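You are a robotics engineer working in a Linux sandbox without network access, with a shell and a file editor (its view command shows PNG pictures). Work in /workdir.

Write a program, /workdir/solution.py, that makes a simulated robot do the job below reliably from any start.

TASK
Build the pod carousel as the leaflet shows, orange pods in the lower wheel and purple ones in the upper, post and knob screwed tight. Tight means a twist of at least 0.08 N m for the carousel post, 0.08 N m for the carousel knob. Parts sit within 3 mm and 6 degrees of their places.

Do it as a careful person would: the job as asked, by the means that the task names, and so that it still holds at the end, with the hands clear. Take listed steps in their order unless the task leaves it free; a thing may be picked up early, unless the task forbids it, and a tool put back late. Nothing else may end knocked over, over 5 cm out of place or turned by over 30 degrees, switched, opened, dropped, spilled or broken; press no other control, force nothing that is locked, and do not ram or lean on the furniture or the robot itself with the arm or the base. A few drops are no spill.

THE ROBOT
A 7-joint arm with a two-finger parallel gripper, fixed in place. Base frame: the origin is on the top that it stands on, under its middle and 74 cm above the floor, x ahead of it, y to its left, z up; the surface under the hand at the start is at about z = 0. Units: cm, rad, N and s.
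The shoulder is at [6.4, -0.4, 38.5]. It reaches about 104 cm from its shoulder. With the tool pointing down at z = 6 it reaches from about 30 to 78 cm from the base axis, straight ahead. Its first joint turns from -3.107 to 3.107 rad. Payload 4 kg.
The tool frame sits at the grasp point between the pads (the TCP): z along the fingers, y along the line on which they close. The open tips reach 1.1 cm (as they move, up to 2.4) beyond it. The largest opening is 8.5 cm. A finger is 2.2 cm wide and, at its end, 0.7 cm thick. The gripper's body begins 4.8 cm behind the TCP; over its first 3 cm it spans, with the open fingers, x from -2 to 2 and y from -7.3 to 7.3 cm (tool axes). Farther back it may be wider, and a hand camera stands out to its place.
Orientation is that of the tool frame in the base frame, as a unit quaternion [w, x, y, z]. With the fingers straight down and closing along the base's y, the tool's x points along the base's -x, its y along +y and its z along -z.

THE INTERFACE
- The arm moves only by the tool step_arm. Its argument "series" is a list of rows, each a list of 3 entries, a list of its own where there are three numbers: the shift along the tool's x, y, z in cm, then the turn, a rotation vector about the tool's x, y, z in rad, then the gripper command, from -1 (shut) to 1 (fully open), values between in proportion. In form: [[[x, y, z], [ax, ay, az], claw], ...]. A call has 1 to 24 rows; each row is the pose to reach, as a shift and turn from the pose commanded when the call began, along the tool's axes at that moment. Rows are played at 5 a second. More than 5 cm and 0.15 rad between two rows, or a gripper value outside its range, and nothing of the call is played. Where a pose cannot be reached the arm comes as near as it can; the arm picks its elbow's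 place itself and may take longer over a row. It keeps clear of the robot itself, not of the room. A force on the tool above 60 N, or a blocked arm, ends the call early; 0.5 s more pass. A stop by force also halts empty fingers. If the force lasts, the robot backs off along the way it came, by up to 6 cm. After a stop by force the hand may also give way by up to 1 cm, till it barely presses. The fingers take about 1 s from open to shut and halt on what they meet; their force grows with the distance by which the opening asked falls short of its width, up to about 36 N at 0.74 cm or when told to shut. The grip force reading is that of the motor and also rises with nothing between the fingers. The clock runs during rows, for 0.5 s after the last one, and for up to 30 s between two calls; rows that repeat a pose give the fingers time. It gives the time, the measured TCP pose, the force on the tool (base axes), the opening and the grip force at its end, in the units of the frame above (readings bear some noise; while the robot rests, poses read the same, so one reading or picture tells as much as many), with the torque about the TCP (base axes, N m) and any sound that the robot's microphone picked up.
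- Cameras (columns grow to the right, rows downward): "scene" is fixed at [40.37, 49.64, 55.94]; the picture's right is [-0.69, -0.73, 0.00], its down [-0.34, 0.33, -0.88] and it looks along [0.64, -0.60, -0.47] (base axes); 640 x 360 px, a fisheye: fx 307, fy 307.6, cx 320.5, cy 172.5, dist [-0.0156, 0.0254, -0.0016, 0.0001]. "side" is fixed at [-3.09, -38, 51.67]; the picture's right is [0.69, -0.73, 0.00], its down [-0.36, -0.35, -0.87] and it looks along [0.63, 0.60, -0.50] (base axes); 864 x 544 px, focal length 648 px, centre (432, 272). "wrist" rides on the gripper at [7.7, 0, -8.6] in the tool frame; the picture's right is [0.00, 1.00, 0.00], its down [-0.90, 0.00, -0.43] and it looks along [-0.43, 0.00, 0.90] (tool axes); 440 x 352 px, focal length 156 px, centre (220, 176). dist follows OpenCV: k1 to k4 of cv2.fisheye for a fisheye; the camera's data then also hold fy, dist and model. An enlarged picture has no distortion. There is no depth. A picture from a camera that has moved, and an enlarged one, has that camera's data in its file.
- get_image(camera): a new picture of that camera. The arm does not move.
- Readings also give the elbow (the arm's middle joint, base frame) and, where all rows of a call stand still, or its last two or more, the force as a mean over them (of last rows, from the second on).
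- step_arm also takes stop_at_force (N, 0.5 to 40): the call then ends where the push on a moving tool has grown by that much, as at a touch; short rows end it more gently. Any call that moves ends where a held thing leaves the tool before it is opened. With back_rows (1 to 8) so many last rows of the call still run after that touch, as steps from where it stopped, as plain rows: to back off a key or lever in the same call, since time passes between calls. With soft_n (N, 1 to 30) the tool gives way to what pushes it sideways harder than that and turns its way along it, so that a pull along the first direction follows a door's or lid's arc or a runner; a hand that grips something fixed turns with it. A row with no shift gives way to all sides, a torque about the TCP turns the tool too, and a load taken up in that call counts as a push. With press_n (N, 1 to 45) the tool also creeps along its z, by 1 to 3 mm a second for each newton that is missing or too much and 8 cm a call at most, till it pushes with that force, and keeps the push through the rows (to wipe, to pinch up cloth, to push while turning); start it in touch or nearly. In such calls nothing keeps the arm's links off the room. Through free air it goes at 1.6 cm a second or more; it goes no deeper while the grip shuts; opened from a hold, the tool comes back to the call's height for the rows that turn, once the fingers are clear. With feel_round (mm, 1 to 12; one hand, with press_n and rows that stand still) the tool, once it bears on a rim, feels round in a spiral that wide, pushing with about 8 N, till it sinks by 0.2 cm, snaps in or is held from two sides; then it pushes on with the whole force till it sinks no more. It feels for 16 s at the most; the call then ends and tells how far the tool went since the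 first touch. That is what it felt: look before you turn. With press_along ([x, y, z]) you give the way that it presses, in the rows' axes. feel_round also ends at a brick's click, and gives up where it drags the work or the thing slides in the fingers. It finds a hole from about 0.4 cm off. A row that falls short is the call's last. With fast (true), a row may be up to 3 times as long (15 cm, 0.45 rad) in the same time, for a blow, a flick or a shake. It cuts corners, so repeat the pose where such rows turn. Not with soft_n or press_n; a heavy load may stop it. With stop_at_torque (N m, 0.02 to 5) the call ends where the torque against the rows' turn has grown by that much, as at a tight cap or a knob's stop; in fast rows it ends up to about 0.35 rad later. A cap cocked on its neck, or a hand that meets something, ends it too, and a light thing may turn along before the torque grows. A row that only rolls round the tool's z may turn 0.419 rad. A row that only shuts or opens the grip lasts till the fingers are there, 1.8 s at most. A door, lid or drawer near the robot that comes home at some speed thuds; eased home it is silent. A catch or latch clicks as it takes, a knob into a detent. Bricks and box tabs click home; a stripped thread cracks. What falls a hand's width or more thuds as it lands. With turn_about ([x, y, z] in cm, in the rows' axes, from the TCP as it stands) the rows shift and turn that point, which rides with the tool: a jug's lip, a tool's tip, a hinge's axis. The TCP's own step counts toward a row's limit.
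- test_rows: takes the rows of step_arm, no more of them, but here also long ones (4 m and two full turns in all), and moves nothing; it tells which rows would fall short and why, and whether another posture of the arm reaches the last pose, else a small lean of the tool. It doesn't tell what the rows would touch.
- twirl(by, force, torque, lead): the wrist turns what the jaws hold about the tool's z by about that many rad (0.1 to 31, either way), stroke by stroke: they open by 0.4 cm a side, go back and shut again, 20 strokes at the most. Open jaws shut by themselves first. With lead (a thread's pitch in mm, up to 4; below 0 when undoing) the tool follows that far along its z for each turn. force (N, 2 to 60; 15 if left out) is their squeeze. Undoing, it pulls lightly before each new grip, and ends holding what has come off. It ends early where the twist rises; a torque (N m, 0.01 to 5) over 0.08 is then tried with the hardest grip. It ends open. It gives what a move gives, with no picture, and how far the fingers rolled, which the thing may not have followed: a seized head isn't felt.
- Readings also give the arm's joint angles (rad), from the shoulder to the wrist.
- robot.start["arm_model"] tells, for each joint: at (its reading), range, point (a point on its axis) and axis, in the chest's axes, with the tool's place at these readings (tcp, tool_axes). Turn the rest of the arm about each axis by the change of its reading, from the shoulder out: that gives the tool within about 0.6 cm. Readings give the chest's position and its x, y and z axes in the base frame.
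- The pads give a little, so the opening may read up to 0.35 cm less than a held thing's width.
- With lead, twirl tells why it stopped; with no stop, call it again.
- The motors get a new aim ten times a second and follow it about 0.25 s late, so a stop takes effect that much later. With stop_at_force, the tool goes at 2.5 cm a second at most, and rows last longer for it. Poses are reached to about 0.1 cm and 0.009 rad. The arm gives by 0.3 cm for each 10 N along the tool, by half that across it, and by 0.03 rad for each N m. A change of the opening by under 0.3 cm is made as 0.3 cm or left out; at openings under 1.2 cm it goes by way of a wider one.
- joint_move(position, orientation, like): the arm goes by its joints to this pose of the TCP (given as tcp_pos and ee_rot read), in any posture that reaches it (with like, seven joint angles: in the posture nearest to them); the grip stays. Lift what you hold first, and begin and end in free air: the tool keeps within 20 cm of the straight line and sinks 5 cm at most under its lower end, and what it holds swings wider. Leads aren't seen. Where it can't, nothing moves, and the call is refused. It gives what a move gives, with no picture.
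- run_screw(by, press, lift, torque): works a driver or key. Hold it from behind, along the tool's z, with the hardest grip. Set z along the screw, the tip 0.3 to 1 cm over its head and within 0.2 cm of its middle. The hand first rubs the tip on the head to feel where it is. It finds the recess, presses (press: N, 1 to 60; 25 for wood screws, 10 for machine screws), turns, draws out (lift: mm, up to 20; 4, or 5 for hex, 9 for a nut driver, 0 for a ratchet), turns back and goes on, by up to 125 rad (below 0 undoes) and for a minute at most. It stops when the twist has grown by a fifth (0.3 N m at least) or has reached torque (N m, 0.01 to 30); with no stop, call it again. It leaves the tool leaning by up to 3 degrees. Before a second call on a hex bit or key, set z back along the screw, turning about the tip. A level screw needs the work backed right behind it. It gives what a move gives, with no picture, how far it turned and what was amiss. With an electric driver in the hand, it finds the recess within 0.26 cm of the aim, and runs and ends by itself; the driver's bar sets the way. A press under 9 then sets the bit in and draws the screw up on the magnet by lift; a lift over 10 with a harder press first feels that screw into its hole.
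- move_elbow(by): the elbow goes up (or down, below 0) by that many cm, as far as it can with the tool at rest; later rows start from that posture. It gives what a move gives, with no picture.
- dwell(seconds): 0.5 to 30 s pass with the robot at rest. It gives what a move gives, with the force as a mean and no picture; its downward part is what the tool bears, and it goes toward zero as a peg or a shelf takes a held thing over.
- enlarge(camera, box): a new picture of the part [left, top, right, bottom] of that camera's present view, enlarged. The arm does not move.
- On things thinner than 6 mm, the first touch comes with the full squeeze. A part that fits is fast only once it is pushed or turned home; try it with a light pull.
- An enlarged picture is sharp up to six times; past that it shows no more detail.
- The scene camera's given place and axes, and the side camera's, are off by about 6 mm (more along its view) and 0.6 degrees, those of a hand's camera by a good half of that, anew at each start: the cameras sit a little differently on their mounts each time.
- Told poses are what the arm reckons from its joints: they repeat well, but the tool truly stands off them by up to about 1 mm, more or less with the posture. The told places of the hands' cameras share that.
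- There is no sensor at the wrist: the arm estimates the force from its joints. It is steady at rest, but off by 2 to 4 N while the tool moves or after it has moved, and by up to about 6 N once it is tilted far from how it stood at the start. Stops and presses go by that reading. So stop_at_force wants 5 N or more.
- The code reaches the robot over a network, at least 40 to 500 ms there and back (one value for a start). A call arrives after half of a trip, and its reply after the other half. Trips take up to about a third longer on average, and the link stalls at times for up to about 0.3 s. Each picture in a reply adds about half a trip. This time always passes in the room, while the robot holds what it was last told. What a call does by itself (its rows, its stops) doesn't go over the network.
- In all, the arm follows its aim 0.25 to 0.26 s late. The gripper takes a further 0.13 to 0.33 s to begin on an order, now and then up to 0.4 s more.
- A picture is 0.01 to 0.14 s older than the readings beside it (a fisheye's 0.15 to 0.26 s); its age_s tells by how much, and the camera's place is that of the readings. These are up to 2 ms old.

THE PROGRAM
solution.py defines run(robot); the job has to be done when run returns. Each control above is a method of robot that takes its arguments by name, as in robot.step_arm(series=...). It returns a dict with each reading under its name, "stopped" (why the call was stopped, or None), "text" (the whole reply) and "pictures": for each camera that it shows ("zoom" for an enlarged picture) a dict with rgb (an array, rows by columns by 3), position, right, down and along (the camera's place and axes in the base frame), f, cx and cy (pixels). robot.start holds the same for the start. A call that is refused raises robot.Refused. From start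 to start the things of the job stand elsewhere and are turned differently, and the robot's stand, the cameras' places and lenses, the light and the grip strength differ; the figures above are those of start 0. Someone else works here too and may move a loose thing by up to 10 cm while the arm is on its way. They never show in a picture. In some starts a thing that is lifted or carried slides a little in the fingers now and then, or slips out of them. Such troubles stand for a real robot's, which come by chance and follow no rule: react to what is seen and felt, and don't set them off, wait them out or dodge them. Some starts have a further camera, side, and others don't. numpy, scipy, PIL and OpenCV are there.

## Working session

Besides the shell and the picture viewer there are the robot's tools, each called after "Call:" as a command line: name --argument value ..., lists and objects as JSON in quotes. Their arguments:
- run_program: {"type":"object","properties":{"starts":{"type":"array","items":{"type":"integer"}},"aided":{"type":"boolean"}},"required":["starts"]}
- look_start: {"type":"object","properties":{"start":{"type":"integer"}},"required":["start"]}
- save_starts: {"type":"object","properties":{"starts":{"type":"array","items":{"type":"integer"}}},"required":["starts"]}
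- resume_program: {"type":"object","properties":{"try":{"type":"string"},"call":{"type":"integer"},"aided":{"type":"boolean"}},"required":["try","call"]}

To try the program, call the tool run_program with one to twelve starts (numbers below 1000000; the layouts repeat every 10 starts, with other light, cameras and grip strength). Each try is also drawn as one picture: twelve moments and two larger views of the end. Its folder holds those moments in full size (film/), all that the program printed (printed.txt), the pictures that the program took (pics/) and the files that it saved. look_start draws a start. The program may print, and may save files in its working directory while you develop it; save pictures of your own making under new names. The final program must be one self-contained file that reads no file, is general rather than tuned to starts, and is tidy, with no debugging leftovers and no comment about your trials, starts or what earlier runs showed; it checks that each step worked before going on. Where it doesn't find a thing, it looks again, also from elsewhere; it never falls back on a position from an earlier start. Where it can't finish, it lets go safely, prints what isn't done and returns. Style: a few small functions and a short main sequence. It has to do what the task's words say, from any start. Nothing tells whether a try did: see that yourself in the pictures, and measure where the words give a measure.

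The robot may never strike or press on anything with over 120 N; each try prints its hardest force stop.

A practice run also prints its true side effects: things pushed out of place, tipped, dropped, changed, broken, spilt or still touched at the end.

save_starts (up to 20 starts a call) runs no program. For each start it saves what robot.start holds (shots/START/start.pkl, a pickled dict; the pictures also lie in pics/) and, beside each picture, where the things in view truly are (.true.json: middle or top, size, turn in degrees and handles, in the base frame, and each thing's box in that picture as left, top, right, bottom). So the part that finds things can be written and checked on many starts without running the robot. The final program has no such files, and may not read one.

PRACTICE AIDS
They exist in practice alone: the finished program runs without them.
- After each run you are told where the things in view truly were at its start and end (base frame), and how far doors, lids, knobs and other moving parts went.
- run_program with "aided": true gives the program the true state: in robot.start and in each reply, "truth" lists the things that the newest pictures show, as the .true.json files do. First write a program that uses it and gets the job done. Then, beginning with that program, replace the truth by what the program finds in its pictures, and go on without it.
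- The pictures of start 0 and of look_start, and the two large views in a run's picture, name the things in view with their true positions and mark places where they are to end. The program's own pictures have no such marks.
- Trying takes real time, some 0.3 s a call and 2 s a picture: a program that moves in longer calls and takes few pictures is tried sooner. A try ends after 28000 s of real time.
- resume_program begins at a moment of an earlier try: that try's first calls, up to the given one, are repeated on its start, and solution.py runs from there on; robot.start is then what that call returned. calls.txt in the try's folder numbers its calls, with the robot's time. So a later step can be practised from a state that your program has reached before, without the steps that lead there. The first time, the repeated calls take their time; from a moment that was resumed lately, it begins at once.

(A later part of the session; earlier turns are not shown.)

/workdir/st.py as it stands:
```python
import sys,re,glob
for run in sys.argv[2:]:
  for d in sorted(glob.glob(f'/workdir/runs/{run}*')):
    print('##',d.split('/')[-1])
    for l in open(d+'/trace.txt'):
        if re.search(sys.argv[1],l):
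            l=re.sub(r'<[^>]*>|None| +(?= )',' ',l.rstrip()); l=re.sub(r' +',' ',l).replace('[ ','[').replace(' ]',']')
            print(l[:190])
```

Call:
run_program --starts '[111,112,113,114,115,116,117,118,119,120,121,122]' --aided true

```text
start 111: the program ran to its end; ended at 1353 s after 558 calls; force stops 0; side effects: none; picture: runs/022_start111/film.png
truly, at the start (base frame, cm): carousel foot middle [51.3, 12.0, 1.4], turned -141.0 degrees; brass bearing middle [78.1, 23.0, 0.6], turned -4.0 degrees; spacer sleeve middle [26.1, -8.9, 2.2], turned -101.0 degrees; pod wheel middle [67.2, 11.3, 1.2], turned -90.0 degrees; hazelnut coffee pod middle [80.3, 44.6, 2.2], turned -35.0 degrees; hazelnut coffee pod middle [47.6, 26.4, 2.2], turned -31.0 degrees; hazelnut coffee pod middle [47.4, 42.7, 2.2], turned -48.0 degrees; hazelnut coffee pod middle [62.1, 42.2, 2.2], turned 44.0 degrees; pod wheel middle [50.9, -5.0, 1.2], turned -90.0 degrees; espresso coffee pod middle [22.8, 19.1, 2.2], turned 87.0 degrees; espresso coffee pod middle [27.1, 3.2, 2.2], turned -122.0 degrees; espresso coffee pod middle [44.5, -23.1, 2.2], turned 160.0 degrees; espresso coffee pod middle [26.1, -20.2, 2.2], turned 141.0 degrees; carousel post middle [36.3, 21.4, 1.1], turned 175.0 degrees; carousel knob middle [60.5, 29.4, 1.5], turned 136.0 degrees; carousel leaflet middle [72.5, -10.3, 13.3], turned -135.0 degrees
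truly, at the end (base frame, cm): carousel foot middle [51.2, 12.0, 1.4], turned -148.0 degrees; brass bearing middle [51.2, 12.0, 3.8], turned -74.0 degrees; spacer sleeve middle [51.2, 12.0, 9.0], turned 106.0 degrees; pod wheel middle [51.2, 12.0, 12.4], turned -142.0 degrees; hazelnut coffee pod middle [54.7, 7.6, 7.0], turned 16.0 degrees; hazelnut coffee pod middle [46.8, 8.7, 7.0], turned 80.0 degrees; hazelnut coffee pod middle [47.9, 16.4, 7.0], turned -92.0 degrees; hazelnut coffee pod middle [55.4, 15.4, 7.0], turned -9.0 degrees; pod wheel middle [51.2, 12.0, 5.6], turned 129.0 degrees; espresso coffee pod middle [55.6, 15.5, 13.8], turned 156.0 degrees; espresso coffee pod middle [47.8, 16.3, 13.8], turned -167.0 degrees; espresso coffee pod middle [54.6, 7.8, 13.8], turned 178.0 degrees; espresso coffee pod middle [46.9, 8.7, 13.8], turned 173.0 degrees; carousel post middle [51.2, 12.0, 8.4], turned -116.0 degrees; carousel knob middle [51.2, 12.0, 16.3], turned -159.0 degrees; carousel leaflet middle [72.5, -10.3, 13.3], turned -135.0 degrees
Trying again: the orange pod left the fingers
Trying again: the sleeve left the fingers
Trying again: the knob left the fingers
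Trying again: the knob left the fingers
Trying again: the knob left the fingers
calls 558 pics 146 time 1352.7 cpu 189

start 112: the program ran to its end; ended at 1179 s after 469 calls; force stops 0; side effects: none; picture: runs/022_start112/film.png
truly, at the start (base frame, cm): carousel foot middle [52.8, 22.6, 1.4], turned -133.0 degrees; brass bearing middle [74.1, 46.9, 0.6], turned -169.0 degrees; spacer sleeve middle [37.9, 16.2, 2.2], turned 26.0 degrees; pod wheel middle [70.7, 21.9, 1.2], turned -90.0 degrees; hazelnut coffee pod middle [59.9, 34.5, 2.2], turned -168.0 degrees; hazelnut coffee pod middle [51.7, 39.6, 2.2], turned -140.0 degrees; hazelnut coffee pod middle [86.0, 43.8, 2.2], turned -154.0 degrees; hazelnut coffee pod middle [63.1, 50.3, 2.2], turned 164.0 degrees; pod wheel middle [53.5, 4.9, 1.2], turned -98.0 degrees; espresso coffee pod middle [30.7, 22.6, 2.2], turned 89.0 degrees; espresso coffee pod middle [52.0, -16.5, 2.2], turned -122.0 degrees; espresso coffee pod middle [36.2, 29.0, 2.2], turned 13.0 degrees; espresso coffee pod middle [26.7, 11.4, 2.2], turned 157.0 degrees; carousel post middle [34.9, -7.9, 1.1], turned -123.0 degrees; carousel knob middle [45.0, 34.1, 1.5], turned 151.0 degrees
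truly, at the end (base frame, cm): carousel foot middle [52.9, 22.5, 1.4], turned -136.0 degrees; brass bearing middle [52.9, 22.5, 3.8], turned -106.0 degrees; spacer sleeve middle [52.8, 22.5, 9.0], turned 67.0 degrees; pod wheel middle [52.9, 22.5, 12.4], turned -123.0 degrees; hazelnut coffee pod middle [48.4, 25.4, 7.0], turned -142.0 degrees; hazelnut coffee pod middle [49.9, 17.9, 7.0], turned 157.0 degrees; hazelnut coffee pod middle [56.1, 27.0, 7.0], turned 128.0 degrees; hazelnut coffee pod middle [57.5, 19.6, 7.0], turned -141.0 degrees; pod wheel middle [52.9, 22.5, 5.6], turned -123.0 degrees; espresso coffee pod middle [57.5, 19.5, 13.8], turned 152.0 degrees; espresso coffee pod middle [49.8, 18.0, 13.8], turned -74.0 degrees; espresso coffee pod middle [48.3, 25.6, 13.8], turned 31.0 degrees; espresso coffee pod middle [55.9, 27.1, 13.8], turned 157.0 degrees; carousel post middle [52.9, 22.5, 8.4], turned -71.0 degrees; carousel knob middle [52.9, 22.5, 16.3], turned 93.0 degrees; carousel leaflet middle [76.1, 0.3, 13.3], turned -135.0 degrees
calls 469 pics 130 time 1178.8 cpu 139

start 113: the program ran to its end; ended at 1111 s after 428 calls; force stops 0; side effects: none; picture: runs/022_start113/film.png
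truly, at the start (base frame, cm): carousel foot middle [52.0, 20.8, 1.4], turned -132.0 degrees; brass bearing middle [49.7, 49.3, 0.6], turned -158.0 degrees; spacer sleeve middle [33.5, -10.2, 2.2], turned -44.0 degrees; pod wheel middle [67.2, 18.4, 1.2], turned -90.0 degrees; hazelnut coffee pod middle [90.3, 27.7, 2.2], turned 166.0 degrees; hazelnut coffee pod middle [80.9, 35.0, 2.2], turned -22.0 degrees; hazelnut coffee pod middle [38.6, 29.1, 2.2], turned 80.0 degrees; hazelnut coffee pod middle [72.9, 37.3, 2.2], turned 139.0 degrees; pod wheel middle [44.5, -1.1, 1.2], turned 39.0 degrees; espresso coffee pod middle [29.7, 24.6, 2.2], turned -115.0 degrees; espresso coffee pod middle [24.8, 15.0, 2.2], turned -45.0 degrees; espresso coffee pod middle [25.3, 2.4, 2.2], turned -27.0 degrees; espresso coffee pod middle [35.6, -17.7, 2.2], turned 88.0 degrees; carousel post middle [38.7, 13.2, 1.1], turned -21.0 degrees; carousel knob middle [61.1, 43.8, 1.5], turned -29.0 degrees
truly, at the end (base frame, cm): carousel foot middle [52.4, 20.6, 1.4], turned -140.0 degrees; brass bearing middle [52.4, 20.5, 3.8], turned 155.0 degrees; spacer sleeve middle [52.4, 20.6, 9.0], turned 29.0 degrees; pod wheel middle [52.4, 20.5, 12.4], turned -128.0 degrees; hazelnut coffee pod middle [55.8, 24.7, 7.0], turned 84.0 degrees; hazelnut coffee pod middle [48.1, 23.8, 7.0], turned -76.0 degrees; hazelnut coffee pod middle [48.9, 16.3, 7.0], turned 36.0 degrees; hazelnut coffee pod middle [56.6, 17.3, 7.0], turned -171.0 degrees; pod wheel middle [52.4, 20.5, 5.6], turned -38.0 degrees; espresso coffee pod middle [48.2, 23.8, 13.8], turned -67.0 degrees; espresso coffee pod middle [56.7, 17.1, 13.8], turned 37.0 degrees; espresso coffee pod middle [55.8, 24.8, 13.8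], turned 94.0 degrees; espresso coffee pod middle [49.0, 16.2, 13.8], turned 69.0 degrees; carousel post middle [52.4, 20.6, 8.4], turned -70.0 degrees; carousel knob middle [52.4, 20.5, 16.3], turned 117.0 degrees; carousel leaflet middle [73.4, -4.3, 13.3], turned -135.0 degrees
calls 428 pics 118 time 1111.3 cpu 128

start 114: the program ran to its end; ended at 1125 s after 416 calls; force stops 0; side effects: none; picture: runs/022_start114/film.png
truly, at the start (base frame, cm): carousel foot middle [39.7, -3.9, 1.4], turned -42.0 degrees; brass bearing middle [12.6, 30.9, 0.6], turned 110.0 degrees; spacer sleeve middle [70.3, -21.2, 2.2], turned -7.0 degrees; pod wheel middle [41.7, 14.1, 1.2], turned 0.0 degrees; hazelnut coffee pod middle [21.6, 0.7, 2.2], turned 99.0 degrees; hazelnut coffee pod middle [15.9, 16.4, 2.2], turned -19.0 degrees; hazelnut coffee pod middle [32.4, 31.2, 2.2], turned 163.0 degrees; hazelnut coffee pod middle [22.3, 24.5, 2.2], turned 41.0 degrees; pod wheel middle [58.0, -2.1, 1.2], turned 0.0 degrees; espresso coffee pod middle [65.1, -38.3, 2.2], turned -39.0 degrees; espresso coffee pod middle [44.4, -16.6, 2.2], turned -157.0 degrees; espresso coffee pod middle [46.2, -28.9, 2.2], turned 22.0 degrees; espresso coffee pod middle [36.2, -22.1, 2.2], turned 82.0 degrees; carousel post middle [24.5, -14.0, 1.1], turned -59.0 degrees; carousel knob middle [28.4, 4.6, 1.5], turned -121.0 degrees; carousel leaflet middle [63.9, 20.0, 13.3], turned -44.0 degrees
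truly, at the end (base frame, cm): carousel foot middle [39.6, -3.9, 1.4], turned -49.0 degrees; brass bearing middle [39.5, -3.9, 3.8], turned 136.0 degrees; spacer sleeve middle [39.5, -3.8, 9.0], turned 37.0 degrees; pod wheel middle [39.5, -3.9, 12.4], turned 24.0 degrees; hazelnut coffee pod middle [34.5, -6.1, 7.0], turned -51.0 degrees; hazelnut coffee pod middle [37.3, 1.2, 7.0], turned 21.0 degrees; hazelnut coffee pod middle [44.4, -1.7, 7.0], turned 126.0 degrees; hazelnut coffee pod middle [41.7, -8.9, 7.0], turned -77.0 degrees; pod wheel middle [39.5, -3.9, 5.6], turned -66.0 degrees; espresso coffee pod middle [44.5, -1.6, 13.8], turned 19.0 degrees; espresso coffee pod middle [37.3, 1.1, 13.8], turned -148.0 degrees; espresso coffee pod middle [41.7, -9.0, 13.8], turned 56.0 degrees; espresso coffee pod middle [34.4, -6.1, 13.8], turned 161.0 degrees; carousel post middle [39.6, -3.9, 8.4], turned -91.0 degrees; carousel knob middle [39.6, -3.9, 16.3], turned 87.0 degrees; carousel leaflet middle [63.9, 20.0, 13.3], turned -44.0 degrees
calls 416 pics 111 time 1125.1 cpu 146

start 115: the program ran to its end; ended at 1162 s after 500 calls; force stops 0; side effects: none; picture: runs/022_start115/film.png
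truly, at the start (base frame, cm): carousel foot middle [16.2, -51.4, 1.4], turned 127.0 degrees; brass bearing middle [38.3, -78.0, 0.6], turned -26.0 degrees; spacer sleeve middle [-14.7, -36.1, 2.2], turned -77.0 degrees; pod wheel middle [11.3, -67.2, 1.2], turned 180.0 degrees; hazelnut coffee pod middle [33.7, -54.1, 2.2], turned 84.0 degrees; hazelnut coffee pod middle [25.2, -40.9, 2.2], turned -30.0 degrees; hazelnut coffee pod middle [42.0, -57.8, 2.2], turned -74.0 degrees; hazelnut coffee pod middle [46.7, -71.6, 2.2], turned -96.0 degrees; pod wheel middle [-3.5, -49.3, 1.2], turned 176.0 degrees; espresso coffee pod middle [12.1, -23.7, 2.2], turned -111.0 degrees; espresso coffee pod middle [-22.2, -43.4, 2.2], turned -97.0 degrees; espresso coffee pod middle [-11.2, -30.3, 2.2], turned 145.0 degrees; espresso coffee pod middle [7.0, -34.7, 2.2], turned 30.0 degrees; carousel post middle [-6.6, -22.1, 1.1], turned 108.0 degrees; carousel knob middle [28.3, -83.2, 1.5], turned 97.0 degrees; carousel leaflet middle [-10.4, -73.5, 13.3], turned 135.0 degrees
truly, at the end (base frame, cm): carousel foot middle [16.2, -51.3, 1.4], turned 124.0 degrees; brass bearing middle [16.2, -51.3, 3.8], turned -132.0 degrees; spacer sleeve middle [16.2, -51.3, 9.0], turned 17.0 degrees; pod wheel middle [16.2, -51.4, 12.4], turned -95.0 degrees; hazelnut coffee pod middle [10.7, -50.9, 7.0], turned 52.0 degrees; hazelnut coffee pod middle [16.6, -45.9, 7.0], turned -108.0 degrees; hazelnut coffee pod middle [21.6, -51.9, 7.0], turned -120.0 degrees; hazelnut coffee pod middle [15.8, -57.0, 7.0], turned -36.0 degrees; pod wheel middle [16.2, -51.4, 5.6], turned 176.0 degrees; espresso coffee pod middle [15.8, -56.8, 13.8], turned -115.0 degrees; espresso coffee pod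 middle [10.7, -50.9, 13.8], turned -72.0 degrees; espresso coffee pod middle [21.7, -51.8, 13.8], turned 76.0 degrees; espresso coffee pod middle [16.7, -45.9, 13.8], turned -21.0 degrees; carousel post middle [16.2, -51.3, 8.4], turned -147.0 degrees; carousel knob middle [16.2, -51.3, 16.3], turned -24.0 degrees; carousel leaflet middle [-10.4, -73.5, 13.3], turned 135.0 degrees
Trying again: the knob left the fingers
Trying again: the knob left the fingers
calls 500 pics 134 time 1162.3 cpu 163

start 116: the program ran to its end; ended at 1429 s after 610 calls; force stops 0; side effects: none; picture: runs/022_start116/film.png
truly, at the start (base frame, cm): carousel foot middle [52.3, 11.2, 1.4], turned -129.0 degrees; brass bearing middle [89.4, 12.0, 0.6], turned 97.0 degrees; spacer sleeve middle [30.4, 11.5, 2.2], turned 61.0 degrees; pod wheel middle [67.2, 11.3, 1.2], turned -90.0 degrees; hazelnut coffee pod middle [48.6, 45.6, 2.2], turned 2.0 degrees; hazelnut coffee pod middle [86.5, 30.8, 2.2], turned 171.0 degrees; hazelnut coffee pod middle [56.9, 25.9, 2.2], turned -92.0 degrees; hazelnut coffee pod middle [63.0, 47.8, 2.2], turned 79.0 degrees; pod wheel middle [50.9, -4.9, 1.2], turned -90.0 degrees; espresso coffee pod middle [34.0, 17.7, 2.2], turned -88.0 degrees; espresso coffee pod middle [27.4, -17.1, 2.2], turned -117.0 degrees; espresso coffee pod middle [38.5, -19.9, 2.2], turned -148.0 degrees; espresso coffee pod middle [34.8, -11.8, 2.2], turned 160.0 degrees; carousel post middle [31.9, -1.0, 1.1], turned 57.0 degrees; carousel knob middle [43.0, 27.8, 1.5], turned 22.0 degrees; carousel leaflet middle [73.6, -9.6, 13.3], turned -136.0 degrees
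truly, at the end (base frame, cm): carousel foot middle [52.2, 11.0, 1.4], turned -136.0 degrees; brass bearing middle [52.2, 11.0, 3.8], turned 45.0 degrees; spacer sleeve middle [52.2, 11.0, 9.0], turned 132.0 degrees; pod wheel middle [52.2, 11.0, 5.6], turned -107.0 degrees; hazelnut coffee pod middle [57.4, 9.3, 7.0], turned -45.0 degrees; hazelnut coffee pod middle [53.8, 16.3, 7.0], turned 100.0 degrees; hazelnut coffee pod middle [47.0, 12.5, 7.0], turned 123.0 degrees; hazelnut coffee pod middle [50.6, 5.7, 7.0], turned -22.0 degrees; pod wheel middle [52.2, 11.0, 12.4], turned -107.0 degrees; espresso coffee pod middle [46.9, 12.6, 13.8], turned -138.0 degrees; espresso coffee pod middle [57.5, 9.4, 13.8], turned -93.0 degrees; espresso coffee pod middle [50.6, 5.7, 13.8], turned -156.0 degrees; espresso coffee pod middle [53.9, 16.3, 13.8], turned 101.0 degrees; carousel post middle [52.2, 11.0, 8.4], turned 138.0 degrees; carousel knob middle [52.2, 11.0, 16.3], turned 156.0 degrees; carousel leaflet middle [73.6, -10.1, 13.3], turned -136.0 degrees
Trying again: the post left the fingers
Trying again: no post was found
Trying again: the fingers missed the post
Trying again: the wheel left the fingers
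Trying again: the orange pod left the fingers
calls 610 pics 197 time 1429.3 cpu 268

start 117: the program ran to its end; ended at 1358 s after 531 calls; force stops 0; side effects: none; picture: runs/022_start117/film.png
truly, at the start (base frame, cm): carousel foot middle [52.5, 10.4, 1.4], turned -157.0 degrees; brass bearing middle [77.0, 40.5, 0.6], turned 153.0 degrees; spacer sleeve middle [42.4, -19.6, 2.2], turned -13.0 degrees; pod wheel middle [67.2, 11.3, 1.2], turned -90.0 degrees; hazelnut coffee pod middle [72.8, 29.1, 2.2], turned 165.0 degrees; hazelnut coffee pod middle [57.7, 27.5, 2.2], turned 112.0 degrees; hazelnut coffee pod middle [85.0, 16.4, 2.2], turned -154.0 degrees; hazelnut coffee pod middle [61.4, 46.1, 2.2], turned -7.0 degrees; pod wheel middle [50.9, -5.0, 1.2], turned -90.0 degrees; espresso coffee pod middle [28.9, -4.2, 2.2], turned -32.0 degrees; espresso coffee pod middle [16.4, 6.9, 2.2], turned 114.0 degrees; espresso coffee pod middle [37.6, 20.2, 2.2], turned 124.0 degrees; espresso coffee pod middle [34.9, -16.0, 2.2], turned -156.0 degrees; carousel post middle [45.3, 39.4, 1.1], turned -60.0 degrees; carousel knob middle [46.2, 22.8, 1.5], turned -170.0 degrees
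truly, at the end (base frame, cm): carousel foot middle [52.5, 10.3, 1.4], turned -160.0 degrees; brass bearing middle [52.5, 10.3, 3.8], turned 83.0 degrees; spacer sleeve middle [52.5, 10.4, 9.0], turned 35.0 degrees; pod wheel middle [52.5, 10.4, 12.4], turned -150.0 degrees; hazelnut coffee pod middle [57.2, 12.9, 7.0], turned 44.0 degrees; hazelnut coffee pod middle [47.9, 7.6, 7.0], turned 82.0 degrees; hazelnut coffee pod middle [55.3, 5.5, 7.0], turned -83.0 degrees; hazelnut coffee pod middle [49.9, 15.0, 7.0], turned 20.0 degrees; pod wheel middle [52.5, 10.3, 5.6], turned -61.0 degrees; espresso coffee pod middle [47.7, 7.6, 13.8], turned 65.0 degrees; espresso coffee pod middle [57.3, 13.1, 13.8], turned -164.0 degrees; espresso coffee pod middle [49.9, 15.0, 13.8], turned 144.0 degrees; espresso coffee pod middle [55.2, 5.5, 13.8], turned -160.0 degrees; carousel post middle [52.5, 10.3, 8.4], turned 160.0 degrees; carousel knob middle [52.5, 10.3, 16.3], turned -130.0 degrees; carousel leaflet middle [72.3, -12.1, 13.3], turned -134.0 degrees
Trying again: the purple pod left the fingers
Trying again: the knob left the fingers
Trying again: the knob left the fingers
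calls 531 pics 145 time 1358.3 cpu 183

start 118: the program ran to its end; ended at 1241 s after 457 calls; force stops 0; side effects: none; picture: runs/022_start118/film.png
truly, at the start (base frame, cm): carousel foot middle [48.3, 18.2, 1.4], turned -127.0 degrees; brass bearing middle [62.8, 41.7, 0.6], turned -133.0 degrees; spacer sleeve middle [19.9, 10.9, 2.2], turned -113.0 degrees; pod wheel middle [69.0, 22.5, 1.2], turned -76.0 degrees; hazelnut coffee pod middle [34.3, 16.4, 2.2], turned 136.0 degrees; hazelnut coffee pod middle [90.1, 28.2, 2.2], turned 120.0 degrees; hazelnut coffee pod middle [70.0, 34.1, 2.2], turned -137.0 degrees; hazelnut coffee pod middle [80.9, 32.5, 2.2], turned -121.0 degrees; pod wheel middle [50.9, 2.1, 1.2], turned -90.0 degrees; espresso coffee pod middle [23.8, 24.3, 2.2], turned -145.0 degrees; espresso coffee pod middle [34.1, -8.9, 2.2], turned 152.0 degrees; espresso coffee pod middle [41.0, 33.8, 2.2], turned -160.0 degrees; espresso coffee pod middle [31.0, -1.7, 2.2], turned 40.0 degrees; carousel post middle [28.0, 6.9, 1.1], turned -174.0 degrees; carousel knob middle [54.7, 31.4, 1.5], turned -65.0 degrees
truly, at the end (base frame, cm): carousel foot middle [48.3, 18.0, 1.4], turned -136.0 degrees; brass bearing middle [48.4, 18.0, 3.8], turned 169.0 degrees; spacer sleeve middle [48.4, 18.0, 9.0], turned -38.0 degrees; pod wheel middle [48.4, 18.0, 12.4], turned -93.0 degrees; hazelnut coffee pod middle [42.8, 18.2, 7.0], turned 103.0 degrees; hazelnut coffee pod middle [48.7, 23.3, 7.0], turned 35.0 degrees; hazelnut coffee pod middle [47.9, 12.6, 7.0], turned 131.0 degrees; hazelnut coffee pod middle [53.9, 17.6, 7.0], turned 33.0 degrees; pod wheel middle [48.3, 18.0, 5.6], turned -93.0 degrees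; espresso coffee pod middle [42.9, 18.3, 13.8], turned -115.0 degrees; espresso coffee pod middle [48.1, 12.6, 13.8], turned 97.0 degrees; espresso coffee pod middle [48.8, 23.5, 13.8], turned 178.0 degrees; espresso coffee pod middle [54.0, 17.6, 13.8], turned 21.0 degrees; carousel post middle [48.3, 18.0, 8.4], turned 92.0 degrees; carousel knob middle [48.3, 18.0, 16.3], turned -71.0 degrees; carousel leaflet middle [71.2, -5.8, 13.3], turned -134.0 degrees
Trying again: the orange pod left the fingers
calls 457 pics 120 time 1240.5 cpu 154

start 119: the program ran to its end; ended at 1130 s after 473 calls; force stops 0; side effects: none; picture: runs/022_start119/film.png
truly, at the start (base frame, cm): carousel foot middle [42.4, -6.9, 1.4], turned -33.0 degrees; brass bearing middle [17.1, 21.8, 0.6], turned 60.0 degrees; spacer sleeve middle [50.0, -16.3, 2.2], turned 163.0 degrees; pod wheel middle [37.4, 15.5, 1.2], turned -61.0 degrees; hazelnut coffee pod middle [34.5, -17.9, 2.2], turned -160.0 degrees; hazelnut coffee pod middle [17.0, 1.3, 2.2], turned 128.0 degrees; hazelnut coffee pod middle [29.5, 34.9, 2.2], turned -40.0 degrees; hazelnut coffee pod middle [20.7, 9.3, 2.2], turned -129.0 degrees; pod wheel middle [62.2, -8.1, 1.2], turned 24.0 degrees; espresso coffee pod middle [51.9, -33.2, 2.2], turned -37.0 degrees; espresso coffee pod middle [45.0, -27.4, 2.2], turned 48.0 degrees; espresso coffee pod middle [64.8, -36.4, 2.2], turned -61.0 degrees; espresso coffee pod middle [79.3, -3.0, 2.2], turned 179.0 degrees; carousel post middle [24.6, -0.2, 1.1], turned 138.0 degrees; carousel knob middle [27.2, -9.9, 1.5], turned -44.0 degrees
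truly, at the end (base frame, cm): carousel foot middle [42.3, -6.9, 1.4], turned -38.0 degrees; brass bearing middle [42.3, -6.9, 3.8], turned 82.0 degrees; spacer sleeve middle [42.3, -6.9, 9.0], turned -156.0 degrees; pod wheel middle [42.3, -6.9, 12.4], turned -112.0 degrees; hazelnut coffee pod middle [40.2, -12.0, 7.0], turned -170.0 degrees; hazelnut coffee pod middle [37.3, -5.0, 7.0], turned -148.0 degrees; hazelnut coffee pod middle [44.4, -1.9, 7.0], turned -85.0 degrees; hazelnut coffee pod middle [47.4, -8.9, 7.0], turned -132.0 degrees; pod wheel middle [42.3, -6.9, 5.6], turned -22.0 degrees; espresso coffee pod middle [44.4, -1.8, 13.8], turned -40.0 degrees; espresso coffee pod middle [37.2, -4.8, 13.8], turned 103.0 degrees; espresso coffee pod middle [40.3, -12.0, 13.8], turned -129.0 degrees; espresso coffee pod middle [47.5, -9.0, 13.8], turned 92.0 degrees; carousel post middle [42.3, -6.9, 8.4], turned 85.0 degrees; carousel knob middle [42.3, -6.9, 16.3], turned 176.0 degrees; carousel leaflet middle [64.6, 20.2, 13.3], turned -45.0 degrees
calls 473 pics 125 time 1129.9 cpu 166

start 120: the program ran to its end; ended at 289 s after 95 calls; force stops 0; side effects: none; picture: runs/022_start120/film.png
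truly, at the start (base frame, cm): carousel foot middle [52.9, 17.2, 1.4], turned -134.0 degrees; brass bearing middle [62.6, 43.4, 0.6], turned 23.0 degrees; spacer sleeve middle [55.5, -16.4, 2.2], turned 103.0 degrees; pod wheel middle [74.3, 18.4, 1.2], turned -90.0 degrees; hazelnut coffee pod middle [86.8, 36.0, 2.2], turned 4.0 degrees; hazelnut coffee pod middle [74.7, 50.1, 2.2], turned 119.0 degrees; hazelnut coffee pod middle [67.1, 37.2, 2.2], turned -85.0 degrees; hazelnut coffee pod middle [50.5, 35.8, 2.2], turned 111.0 degrees; pod wheel middle [58.0, 2.1, 1.2], turned -90.0 degrees; espresso coffee pod middle [35.3, 1.3, 2.2], turned -113.0 degrees; espresso coffee pod middle [48.5, -12.1, 2.2], turned -151.0 degrees; espresso coffee pod middle [25.0, 25.5, 2.2], turned -85.0 degrees; espresso coffee pod middle [30.3, -9.3, 2.2], turned 129.0 degrees; carousel post middle [35.7, 19.5, 1.1], turned -82.0 degrees; carousel knob middle [61.6, 27.5, 1.5], turned -74.0 degrees
truly, at the end (base frame, cm): carousel foot middle [52.9, 17.2, 1.4], turned -134.0 degrees; brass bearing middle [62.6, 43.4, 0.6], turned 23.0 degrees; spacer sleeve middle [55.5, -16.4, 2.2], turned 103.0 degrees; pod wheel middle [74.3, 18.4, 1.2], turned -90.0 degrees; hazelnut coffee pod middle [86.8, 36.0, 2.2], turned 4.0 degrees; hazelnut coffee pod middle [74.7, 50.1, 2.2], turned 119.0 degrees; hazelnut coffee pod middle [67.1, 37.2, 2.2], turned -85.0 degrees; hazelnut coffee pod middle [50.5, 35.8, 2.2], turned 111.0 degrees; pod wheel middle [58.0, 2.1, 1.2], turned -90.0 degrees; espresso coffee pod middle [35.3, 1.3, 2.2], turned -113.0 degrees; espresso coffee pod middle [48.5, -12.1, 2.2], turned -151.0 degrees; espresso coffee pod middle [25.0, 25.5, 2.2], turned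 -85.0 degrees; espresso coffee pod middle [30.3, -9.3, 2.2], turned 129.0 degrees; carousel post middle [37.7, 31.7, 1.1], turned -175.0 degrees; carousel knob middle [61.6, 27.5, 1.5], turned -74.0 degrees
Trying again: no way to put the post down
Trying again: no way to put the post down
Trying again: no way to put the post down
Trying again: no way to put the post down
Trying again: no way to put the post down
Trying again: no way to put the post down
Trying again: no way to put the post down
Trying again: no way to put the post down
Trying again: no way to put the post down
Trying again: no way to put the post down
Trying again: no way to put the post down
Trying again: no way to put the post down
Trying again: no way to put the post down
Trying again: no way to put the post down
Trying again: no way to put the post down
Trying again: no way to put the post down
Not finished: the post could not be mounted. Not mounted: post, bearing, wheel, orange pod, orange pod, orange pod, orange pod, sleeve, wheel, purple pod, purple pod, purple pod, purple pod, knob
calls 95 pics 59 time 288.6 cpu 165

start 121: the program ran to its end; ended at 1153 s after 481 calls; force stops 0; side effects: none; picture: runs/022_start121/film.png
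truly, at the start (base frame, cm): carousel foot middle [51.3, 12.0, 1.4], turned -141.0 degrees; brass bearing middle [78.1, 23.0, 0.6], turned -4.0 degrees; spacer sleeve middle [26.1, -8.9, 2.2], turned -101.0 degrees; pod wheel middle [67.2, 11.3, 1.2], turned -90.0 degrees; hazelnut coffee pod middle [80.3, 44.6, 2.2], turned -35.0 degrees; hazelnut coffee pod middle [47.6, 26.4, 2.2], turned -31.0 degrees; hazelnut coffee pod middle [47.4, 42.7, 2.2], turned -48.0 degrees; hazelnut coffee pod middle [62.1, 42.2, 2.2], turned 44.0 degrees; pod wheel middle [50.9, -5.0, 1.2], turned -90.0 degrees; espresso coffee pod middle [22.8, 19.1, 2.2], turned 87.0 degrees; espresso coffee pod middle [27.1, 3.2, 2.2], turned -122.0 degrees; espresso coffee pod middle [44.5, -23.1, 2.2], turned 160.0 degrees; espresso coffee pod middle [26.1, -20.2, 2.2], turned 141.0 degrees; carousel post middle [36.3, 21.4, 1.1], turned 175.0 degrees; carousel knob middle [60.5, 29.4, 1.5], turned 136.0 degrees
truly, at the end (base frame, cm): carousel foot middle [51.3, 11.9, 1.4], turned -154.0 degrees; brass bearing middle [51.4, 12.0, 3.8], turned -81.0 degrees; spacer sleeve middle [51.3, 11.9, 9.0], turned 131.0 degrees; pod wheel middle [51.3, 11.9, 12.4], turned -103.0 degrees; hazelnut coffee pod middle [56.7, 10.8, 7.0], turned 18.0 degrees; hazelnut coffee pod middle [46.2, 13.1, 7.0], turned -149.0 degrees; hazelnut coffee pod middle [50.2, 6.7, 7.0], turned -79.0 degrees; hazelnut coffee pod middle [52.6, 17.1, 7.0], turned 13.0 degrees; pod wheel middle [51.3, 11.9, 5.6], turned -103.0 degrees; espresso coffee pod middle [46.0, 13.2, 13.8], turned 95.0 degrees; espresso coffee pod middle [56.7, 10.7, 13.8], turned 156.0 degrees; espresso coffee pod middle [50.1, 6.6, 13.8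], turned 169.0 degrees; espresso coffee pod middle [52.6, 17.3, 13.8], turned 100.0 degrees; carousel post middle [51.3, 11.9, 8.4], turned -123.0 degrees; carousel knob middle [51.3, 11.9, 16.3], turned 95.0 degrees; carousel leaflet middle [72.5, -10.3, 13.3], turned -135.0 degrees
Trying again: the sleeve left the fingers
calls 481 pics 129 time 1152.6 cpu 160

start 122: the program ran to its end; ended at 1338 s after 458 calls; force stops 0; side effects: none; picture: runs/022_start122/film.png
truly, at the start (base frame, cm): carousel foot middle [52.8, 22.6, 1.4], turned -133.0 degrees; brass bearing middle [74.1, 46.9, 0.6], turned -169.0 degrees; spacer sleeve middle [37.9, 16.2, 2.2], turned 26.0 degrees; pod wheel middle [70.7, 21.9, 1.2], turned -90.0 degrees; hazelnut coffee pod middle [59.9, 34.5, 2.2], turned -168.0 degrees; hazelnut coffee pod middle [51.7, 39.5, 2.2], turned -140.0 degrees; hazelnut coffee pod middle [86.0, 43.8, 2.2], turned -154.0 degrees; hazelnut coffee pod middle [63.2, 50.3, 2.2], turned 164.0 degrees; pod wheel middle [53.5, 4.9, 1.2], turned -98.0 degrees; espresso coffee pod middle [30.7, 22.6, 2.2], turned 89.0 degrees; espresso coffee pod middle [52.0, -16.5, 2.2], turned -122.0 degrees; espresso coffee pod middle [36.2, 29.0, 2.2], turned 13.0 degrees; espresso coffee pod middle [26.7, 11.4, 2.2], turned 157.0 degrees; carousel post middle [34.9, -7.9, 1.1], turned -123.0 degrees; carousel knob middle [45.0, 34.1, 1.5], turned 151.0 degrees; carousel leaflet middle [76.1, 0.3, 13.3], turned -135.0 degrees
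truly, at the end (base frame, cm): carousel foot middle [52.8, 22.6, 1.4], turned -137.0 degrees; brass bearing middle [52.8, 22.7, 3.8], turned 139.0 degrees; spacer sleeve middle [52.9, 22.7, 9.0], turned 87.0 degrees; pod wheel middle [52.8, 22.7, 12.4], turned -95.0 degrees; hazelnut coffee pod middle [52.4, 17.3, 7.0], turned 177.0 degrees; hazelnut coffee pod middle [47.5, 23.3, 7.0], turned -91.0 degrees; hazelnut coffee pod middle [53.2, 28.1, 7.0], turned 101.0 degrees; hazelnut coffee pod middle [58.1, 22.2, 7.0], turned -133.0 degrees; pod wheel middle [52.8, 22.7, 5.6], turned -95.0 degrees; espresso coffee pod middle [53.3, 28.2, 13.8], turned 122.0 degrees; espresso coffee pod middle [52.4, 17.3, 13.8], turned -88.0 degrees; espresso coffee pod middle [47.5, 23.2, 13.8], turned 21.0 degrees; espresso coffee pod middle [58.3, 22.4, 13.8], turned 101.0 degrees; carousel post middle [52.8, 22.6, 8.4], turned -67.0 degrees; carousel knob middle [52.8, 22.6, 16.3], turned 154.0 degrees; carousel leaflet middle [76.1, 0.3, 13.3], turned -135.0 degrees
calls 458 pics 125 time 1337.7 cpu 139
```

```bash
cd /workdir && cut -c1-220 runs/022_start120/trace.txt | sed -n 1,140p | grep -v " \. joint" | cut -c1-400
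```

```text
0 0  inject 0.15
0 0  survey
0 0   find_foot
1 2    . step_  p [32.41 46.53 36.11] F [-0.9 -0.1 -0.5] o 8.53 g 0.1 
11 25   = find_foot <foot [52.85 17.43  0.87] m0.49> 
26 48   calibrate <foot [52.85 17.43  0.87] m0.49>
45 93   = calibrate None mount [-0.    0.13 -0.46] [ 0.29 -0.25  0.18] datum 0.05 foot err[-0.08 -0.09  0.  ] tilt 0/0
45 93  = survey None <wheel [57.9   2.06  1.2 ] m0.51>; <wheel [74.14 18.27  1.2 ] m0.51>; <purple pod [24.92 25.39  2.21] m0.67>; <orange pod [50.44 35.7   2.21] m0.63>; <orange pod [86.76 35.83  2.21] m0.57>; <orange p
45 93  ======== advance 1 post cpu 21
45 93  in_the_way
45 93  approach post None
45 93   search post
45 93   = search <post [35.85 19.51  1.12] m0.44> 
45 93   plan_grasp <post [35.85 19.51  1.12] m0.44> 6
45 93   = plan_grasp [35.32 22.74  2.8 ] yaw-80 lean10 o3.0 
48 110   . step_  p [35.28 22.75  9.75] F [ 1.8  0.4 -1. ] o 3.05 g 0.1 
48 110   confirm <post [35.85 19.51  1.12] m0.44>
50 110   = confirm <post [35.65 19.45  1.12] m0.49> pic25 m0.49 err[-0.05 -0.05  0.02] tilt 94/94
50 110   plan_grasp <post [35.65 19.45  1.12] m0.49> 6
50 110   = plan_grasp [35.18 22.69  2.8 ] yaw-81 lean10 o3.0 
50 110  = approach (<post [35.65 19.45  1.12] m0.49>, [35.18 22.69  2.8 ] yaw-81 lean10 o3.0) 
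50 110  take <post [35.65 19.45  1.12] m0.49> [35.18 22.69  2.8 ] yaw-81 lean10 o3.0
51 115   . step_ stop_at_force=7 p [35.21 22.72  6.69] F [-1.4  0.4  0.4] o 3.05 g 0.1 
52 117   . step_ stop_at_force=7 p [35.19 22.66  2.74] F [ 0.   0.2 -2.6] o 3.05 g 0.1 
53 119   . step_  p [35.18 22.65  2.73] F [ 0.   0.1 -2.4] o 1.35 g 35.8 
54 120   . step_  p [35.2  22.71  5.28] F [ 2.   0.6 -1.9] o 1.35 g 35.5 
54 120  set_aside
54 120   bring
55 122    . step_  p [35.17 22.75 13.96] F [ 0.9 -0.7 -1.6] o 1.35 g 35.8 
56 124    check_hold
57 124     measure 0.44
58 124     measure 0.43
58 124    = check_hold 0.00 pic27 hold [2.89 0.   2.2 ] axis [ 0.97 -0.    0.24] err[ 0.03 -0.03  0.01] tilt 94/94
59 142    . step_ stop_at_force=10 p [38.5  34.72  5.2 ] F [ 0.9 -0.9 -2.3] o 1.35 g 35.7 
59 142   = bring ([38.58 38.03  1.57] yaw-90 lean86, False) 
59 142   check_hold
60 142    measure 0.28
61 142    measure 0.40
61 142   = check_hold 14.01 pic29 hold [-0.7  -0.04  2.96] axis [-0.48 -0.    0.88] err[ 0.06  3.28 -1.38] tilt 162/94
61 142   bring
61 142   !! bring Retry no way to put the post down
61 142  !! set_aside Retry no way to put the post down
61 142  PRINT Trying again: no way to put the post down
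61 142  ======== advance 1 post cpu 52
61 142  check_hold
62 142   measure 0.29
63 142   measure 0.29
63 142  = check_hold 0.00 pic31 hold [-0.7  -0.04  2.96] axis [-0.48 -0.    0.88] err[ 0.06  3.28 -1.38] tilt 162/94
63 142  mount
63 142   bring
63 142   !! bring Retry no way to put the post down
63 142  !! mount Retry no way to put the post down
63 142  PRINT Trying again: no way to put the post down
63 142  ======== advance 1 post cpu 61
63 142  check_hold
64 142   measure 0.24
65 142   measure 0.31
65 142  = check_hold 0.00 pic33 hold [-0.7  -0.04  2.96] axis [-0.48 -0.    0.88] err[ 0.06  3.28 -1.38] tilt 162/94
65 142  mount
65 142   bring
65 142   !! bring Retry no way to put the post down
65 142  !! mount Retry no way to put the post down
65 142  PRINT Trying again: no way to put the post down
65 142  ======== advance 1 post cpu 70
65 142  check_hold
66 142   measure 0.29
67 142   measure 0.29
67 142  = check_hold 0.00 pic35 hold [-0.7  -0.04  2.96] axis [-0.48 -0.    0.88] err[ 0.06  3.28 -1.38] tilt 162/94
67 142  mount
67 142   bring
67 142   !! bring Retry no way to put the post down
67 142  !! mount Retry no way to put the post down
67 142  PRINT Trying again: no way to put the post down
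67 142  ======== advance 1 post cpu 77
67 142  check_hold
68 142   measure 0.29
69 142   measure 0.27
69 142  = check_hold 0.00 pic37 hold [-0.7  -0.04  2.96] axis [-0.48 -0.    0.88] err[ 0.06  3.28 -1.38] tilt 162/94
69 142  mount
69 142   bring
69 142   !! bring Retry no way to put the post down
69 142  !! mount Retry no way to put the post down
69 142  PRINT Trying again: no way to put the post down
69 142  ======== advance 1 post cpu 86
69 142  check_hold
70 142   measure 0.21
71 142   measure 0.32
71 142  = check_hold 0.00 pic39 hold [-0.7  -0.04  2.96] axis [-0.48 -0.    0.88] err[ 0.06  3.28 -1.38] tilt 162/94
71 142  mount
71 142   bring
71 142   !! bring Retry no way to put the post down
71 142  !! mount Retry no way to put the post down
71 142  PRINT Trying again: no way to put the post down
71 142  ======== advance 1 post cpu 96
71 142  check_hold
72 142   measure 0.19
73 142   measure 0.27
73 142  = check_hold 0.00 pic41 hold [-0.7  -0.04  2.96] axis [-0.48 -0.    0.88] err[ 0.06  3.28 -1.38] tilt 162/94
73 142  mount
73 142   bring
73 142   !! bring Retry no way to put the post down
73 142  !! mount Retry no way to put the post down
73 142  PRINT Trying again: no way to put the post down
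73 142  ======== advance 1 post cpu 104
73 142  check_hold
74 142   measure 0.29
75 142   measure 0.31
75 142  = check_hold 0.23 pic43 hold [-0.62 -0.04  3.1 ] axis [-0.47 -0.    0.88] err[ 0.05  3.17 -1.51] tilt 162/94
75 142  mount
75 142   bring
75 142   !! bring Retry no way to put the post down
75 142  !! mount Retry no way to put the post down
75 142  PRINT Trying again: no way to put the post down
75 142  ======== advance 1 post cpu 110
75 142  check_hold
76 142   measure 0.26
```

```bash
cd /workdir && python st.py 'TRUTH.*leaflet|PRINT|INJECT|inject|pull|examine|askew|stopped|REFUSED' 022_start116 | head -60
```

```text
## 022_start116
0 0 inject 0.15
66 164 . step_ stop_at_force=6 p [49.76 32.96 6.73] F [-1. -1.5 2.1] o 1.4 g 31.8 stopped in row 9: the force on the tool changed by as much as was asked; the commanded pose now lies on the 
81 189 . step_ p [50.58 34.56 20.19] F [-0.9 0.8 -0.6] o 0.0 g 25.4 stopped in row 3: the held thing left the tool; the commanded pose is now the measured one ## stopped in row 3: the held t
81 189 PRINT Trying again: the post left the fingers
82 190 . joint p [50.57 34.55 20.15] F [0.4 -0.6 -0.2] o 0.0 g 25.9 the held thing left the tool; the commanded pose is now the measured one ## stopped: the held thing left the tool; the com
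95 221 examine ()
174 374 PRINT Trying again: no post was found
188 411 . step_ stop_at_force=7 p [41.77 30.82 3.84] F [-0.8 -0.1 -1.8] o 2.99 g 0.1 stopped in row 2: the force on the tool changed by as much as was asked; the commanded pose now lies on t
189 412 PRINT Trying again: the fingers missed the post
207 463 . step_ stop_at_force=6 p [57.38 36.28 4.45] F [-3.4 -0.8 2.2] o 1.4 g 31.8 stopped in row 8: the force on the tool changed by as much as was asked; the commanded pose now lies on th
230 499 . step_ stop_at_force=6 p [52.22 11.18 12.75] F [0. -3.1 -0.5] o 1.4 g 31.4 stopped in row 5: the force on the tool changed by as much as was asked; the commanded pose now lies on th
236 630 examine ()
240 634 = examine 
240 634 examine ([83.64 14.07 20.68])
243 638 = examine 
266 683 . step_ stop_at_force=6 p [52.14 12.13 5.82] F [0.1 0.3 1.4] o 3.8 g 30.9 stopped in row 7: the force on the tool changed by as much as was asked; the commanded pose now lies on the 
280 702 . step_ p [51.35 -4.42 7.] F [-1.2 2. -0.2] o 0.0 g 21.6 stopped in row 1: the held thing left the tool; the commanded pose is now the measured one ## stopped in row 1: the held thin
280 702 PRINT Trying again: the wheel left the fingers
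346 826 INJECT drop 
349 832 PRINT Trying again: the orange pod left the fingers
447 995 . step_ stop_at_force=6 p [51.98 11.68 10.79] F [-1.9 -1.1 3.2] o 2.48 g 31.6 stopped in row 7: the force on the tool changed by as much as was asked; the commanded pose now lies on 
468 1032 . step_ stop_at_force=6 p [52.43 10.61 15.01] F [-0.1 -1.2 2.] o 2.81 g 31.4 stopped in row 7: the force on the tool changed by as much as was asked; the commanded pose now lies on 
582 1210 . step_ stop_at_force=6 p [48.67 34.92 4.72] F [1.4 -0.9 -2.1] o 3.4 g 31.7 stopped in row 9: the force on the tool changed by as much as was asked; the commanded pose now lies on t
602 1239 . step_ stop_at_force=6 p [52.1 11. 19.6] F [-1.4 1.1 1.6] o 3.4 g 32.1 stopped in row 4: the force on the tool changed by as much as was asked; the commanded pose now lies on the r
610 1429 PRINT calls 610 pics 197 time 1429.3 cpu 268
```

```bash
cd /workdir && export OMP_NUM_THREADS=1 && python v.py 022_start120 3 520 26 27 28 29 30 31 && cat v.py && cat tmp/t50.py
```

```text
"""v.py RUN cols w pic pic...  -> tmp/a.png, pictures with the last/best fit drawn"""
exec(open('/workdir/dv.py').read())
BY={s.name:s for s in SHAPES}
import json
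def load(run):
    d=glob.glob(f'/workdir/runs/{run}*')[0]; R=pickle.load(open(d+'/views.pkl','rb'))
    F=sorted([f for f in glob.glob(d+'/pics/*.png') if not os.path.basename(f).startswith('000')],key=lambda f:int(os.path.basename(f).split('_')[0]))
    F=[f for f in F if 'wrist' in f or 'zoom' in f]
    for r,f in zip(R,F[len(F)-len(R):]): r['file']=f
    return {r['pic']:r for r in R}
def view_of(r):
    P=json.load(open(r['file'][:-4]+'.json')); P['rgb']=cv2.imread(r['file'])[:,:,::-1].copy()
    v=View(P,r['tool'],r['opening']); v.told=r['told']; v.camera=r['camera']; v.rgb=P['rgb']; v.truth=r['truth']; return v
def things(L): return [Thing(BY[n],p) for n,p in L]
if __name__=='__main__':
    R=load(sys.argv[1]); ims=[]
    for a in sys.argv[4:]:
        r=R[int(a.rstrip('nb'))]; v=view_of(r); T=[]; m=0
        if r['fits'] and not a.endswith('n'):
            m,L,_=max(r['fits'],key=lambda f:f[0]) if a.endswith('b') else r['fits'][-1]; T=things(L)
        im=overlay(v,T,k=2); cv2.putText(im,f'{a} m{m:.2f}',(5,40),0,1.4,(0,255,255),3); ims.append(im)
    mont(ims,'/workdir/tmp/a.png',int(sys.argv[2]),int(sys.argv[3]))
exec(open('/workdir/lib.py').read())
import time
def mk(r):
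    v=view_of(r); a=Arm.__new__(Arm); a.pose=r['tool']; a.opening=r['opening']; a.n=0
    def zoom(*k): a.n+=1; return v
    a.zoom=zoom; a.room=Room.__new__(Room); a.room.wood=r["wood"]
    th=things(r['load'])[0]; a.held=Thing(th.shape,inv(a.pose)@th.pose); return a,v
def e(a,r):
    th=a.load[0]; t=true_of(r,th)
    return norm(th.middle-t['centre']), np.degrees(np.arccos(th.pose[2,2].clip(-1,1)))-t.get('tilt',0)
if __name__=='__main__':
  n=0;t0=time.time();w=0
  for r in tagged(sys.argv[1:],'check_hold'):
    if not r['load']: continue
    a,v=mk(r); old=a.held.pose.copy(); e0=e(a,r); s=match(v,a.load); t1=time.time(); d=a.check_hold(); e1=e(a,r); n+=1; w+=a.n-1
    if e0[0]>.4 or abs(e0[1])>6 or d>0: print(r['run'],r['pic'],a.held.shape.name,'before %.2f %.0f m%.2f'%(*e0,s),' after %.2f %.0f m%.2f d%.1f n%d t%.1f'%(*e1,match(v,a.load),d,a.n,time.time()-t1),'BAD' if e1[0]>.45 or abs(e1[1])>7 else '',flush=True)
  print(n,w,(time.time()-t0)/n)
```

View /workdir/tmp/a.png

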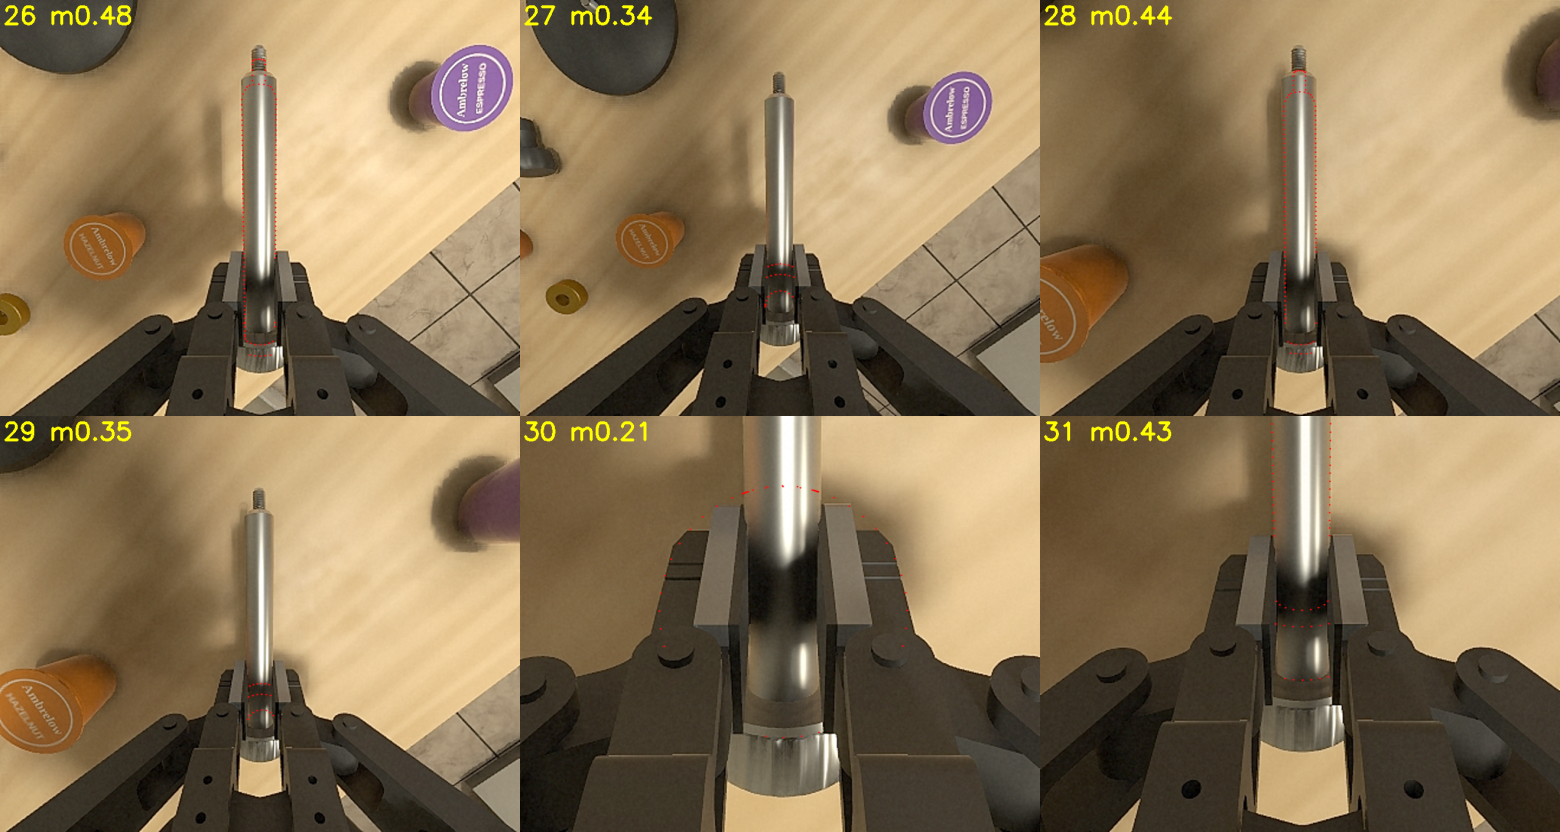

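```bash
cd /workdir && export OMP_NUM_THREADS=1 && cat sl.py; python sl.py 019 020 022 2>&1 | cut -c1-200 | tail -70
```

```text
"""true slides in the hand, per hold"""
exec(open('/workdir/v.py').read().split("if __name__")[0])
for run in sys.argv[1:]:
  for d in sorted(glob.glob(f'runs/{run}*')):
    R=pickle.load(open(d+'/views.pkl','rb')); ref=None; out=[]
    for r in R:
        if not r['load']: ref=None; continue
        n,p=r['load'][0]; th=Thing(BY[n],p); c=[t for t in r['truth'] if NAMES.get(t['name']) is th.shape]
        if not c: continue
        t=min(c,key=lambda t:norm(th.middle-t['centre'])); loc=carry(inv(r['tool']),[t['centre']])[0]
        if ref is None: ref=(loc,r['tool'][:3,:3].T@p[:3,2],r['pic']); last=loc; continue
        tilt=np.degrees(np.arccos((r['tool'][:3,:3]@ref[1])[2].clip(-1,1)))
        if (norm(loc-ref[0])>0.17 or abs(tilt-t.get('tilt',0))>2) and (norm(loc-last)>.12): out.append('%s pic%d>%d d%s tilt %.0f/%d'%(n,ref[2],r['pic'],(loc-ref[0]).round(2),tilt,t.get('tilt',0)))
        last=loc
    print(d[5:],'; '.join(out))
019_start37 
020_start100 
020_start101 
020_start102 purple pod pic107>118 d[0.08 0.12 0.04] tilt 52/49; purple pod pic107>119 d[ 0.05 -0.02  0.04] tilt 1/3; purple pod pic107>122 d[ 0.   -0.02 -0.02] tilt 1/3; purple pod pic107>124 d[0.09 
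020_start103 
020_start104 bearing pic38>39 d[ 0.07 -0.   -0.16] tilt 0/0
020_start105 bearing pic48>50 d[-0.08  0.01  0.1 ] tilt 0/21
020_start106 orange pod pic77>79 d[0.1  0.03 0.07] tilt 82/6
020_start107 
020_start108 
020_start109 
022_start111 
022_start112 post pic34>36 d[-0.07 -0.08 -0.16] tilt 0/0; sleeve pic74>80 d[ 0.1   0.13 -0.13] tilt 1/1
022_start113 wheel pic76>79 d[-0.12  0.08  0.02] tilt 20/40
022_start114 purple pod pic94>96 d[ 0.14  0.07 -0.11] tilt 0/0
022_start115 
022_start116 purple pod pic185>186 d[-0.02  0.14  0.11] tilt 0/0
022_start117 purple pod pic108>109 d[-0.17  0.01  0.12] tilt 0/0
022_start118 
022_start119 
022_start120 
022_start121 wheel pic90>93 d[-0.05 -0.07  0.09] tilt 11/1
022_start122 post pic34>35 d[-0.03 -0.18 -0.1 ] tilt 0/0; wheel pic45>47 d[ 0.08  0.03 -0.16] tilt 0/0
```

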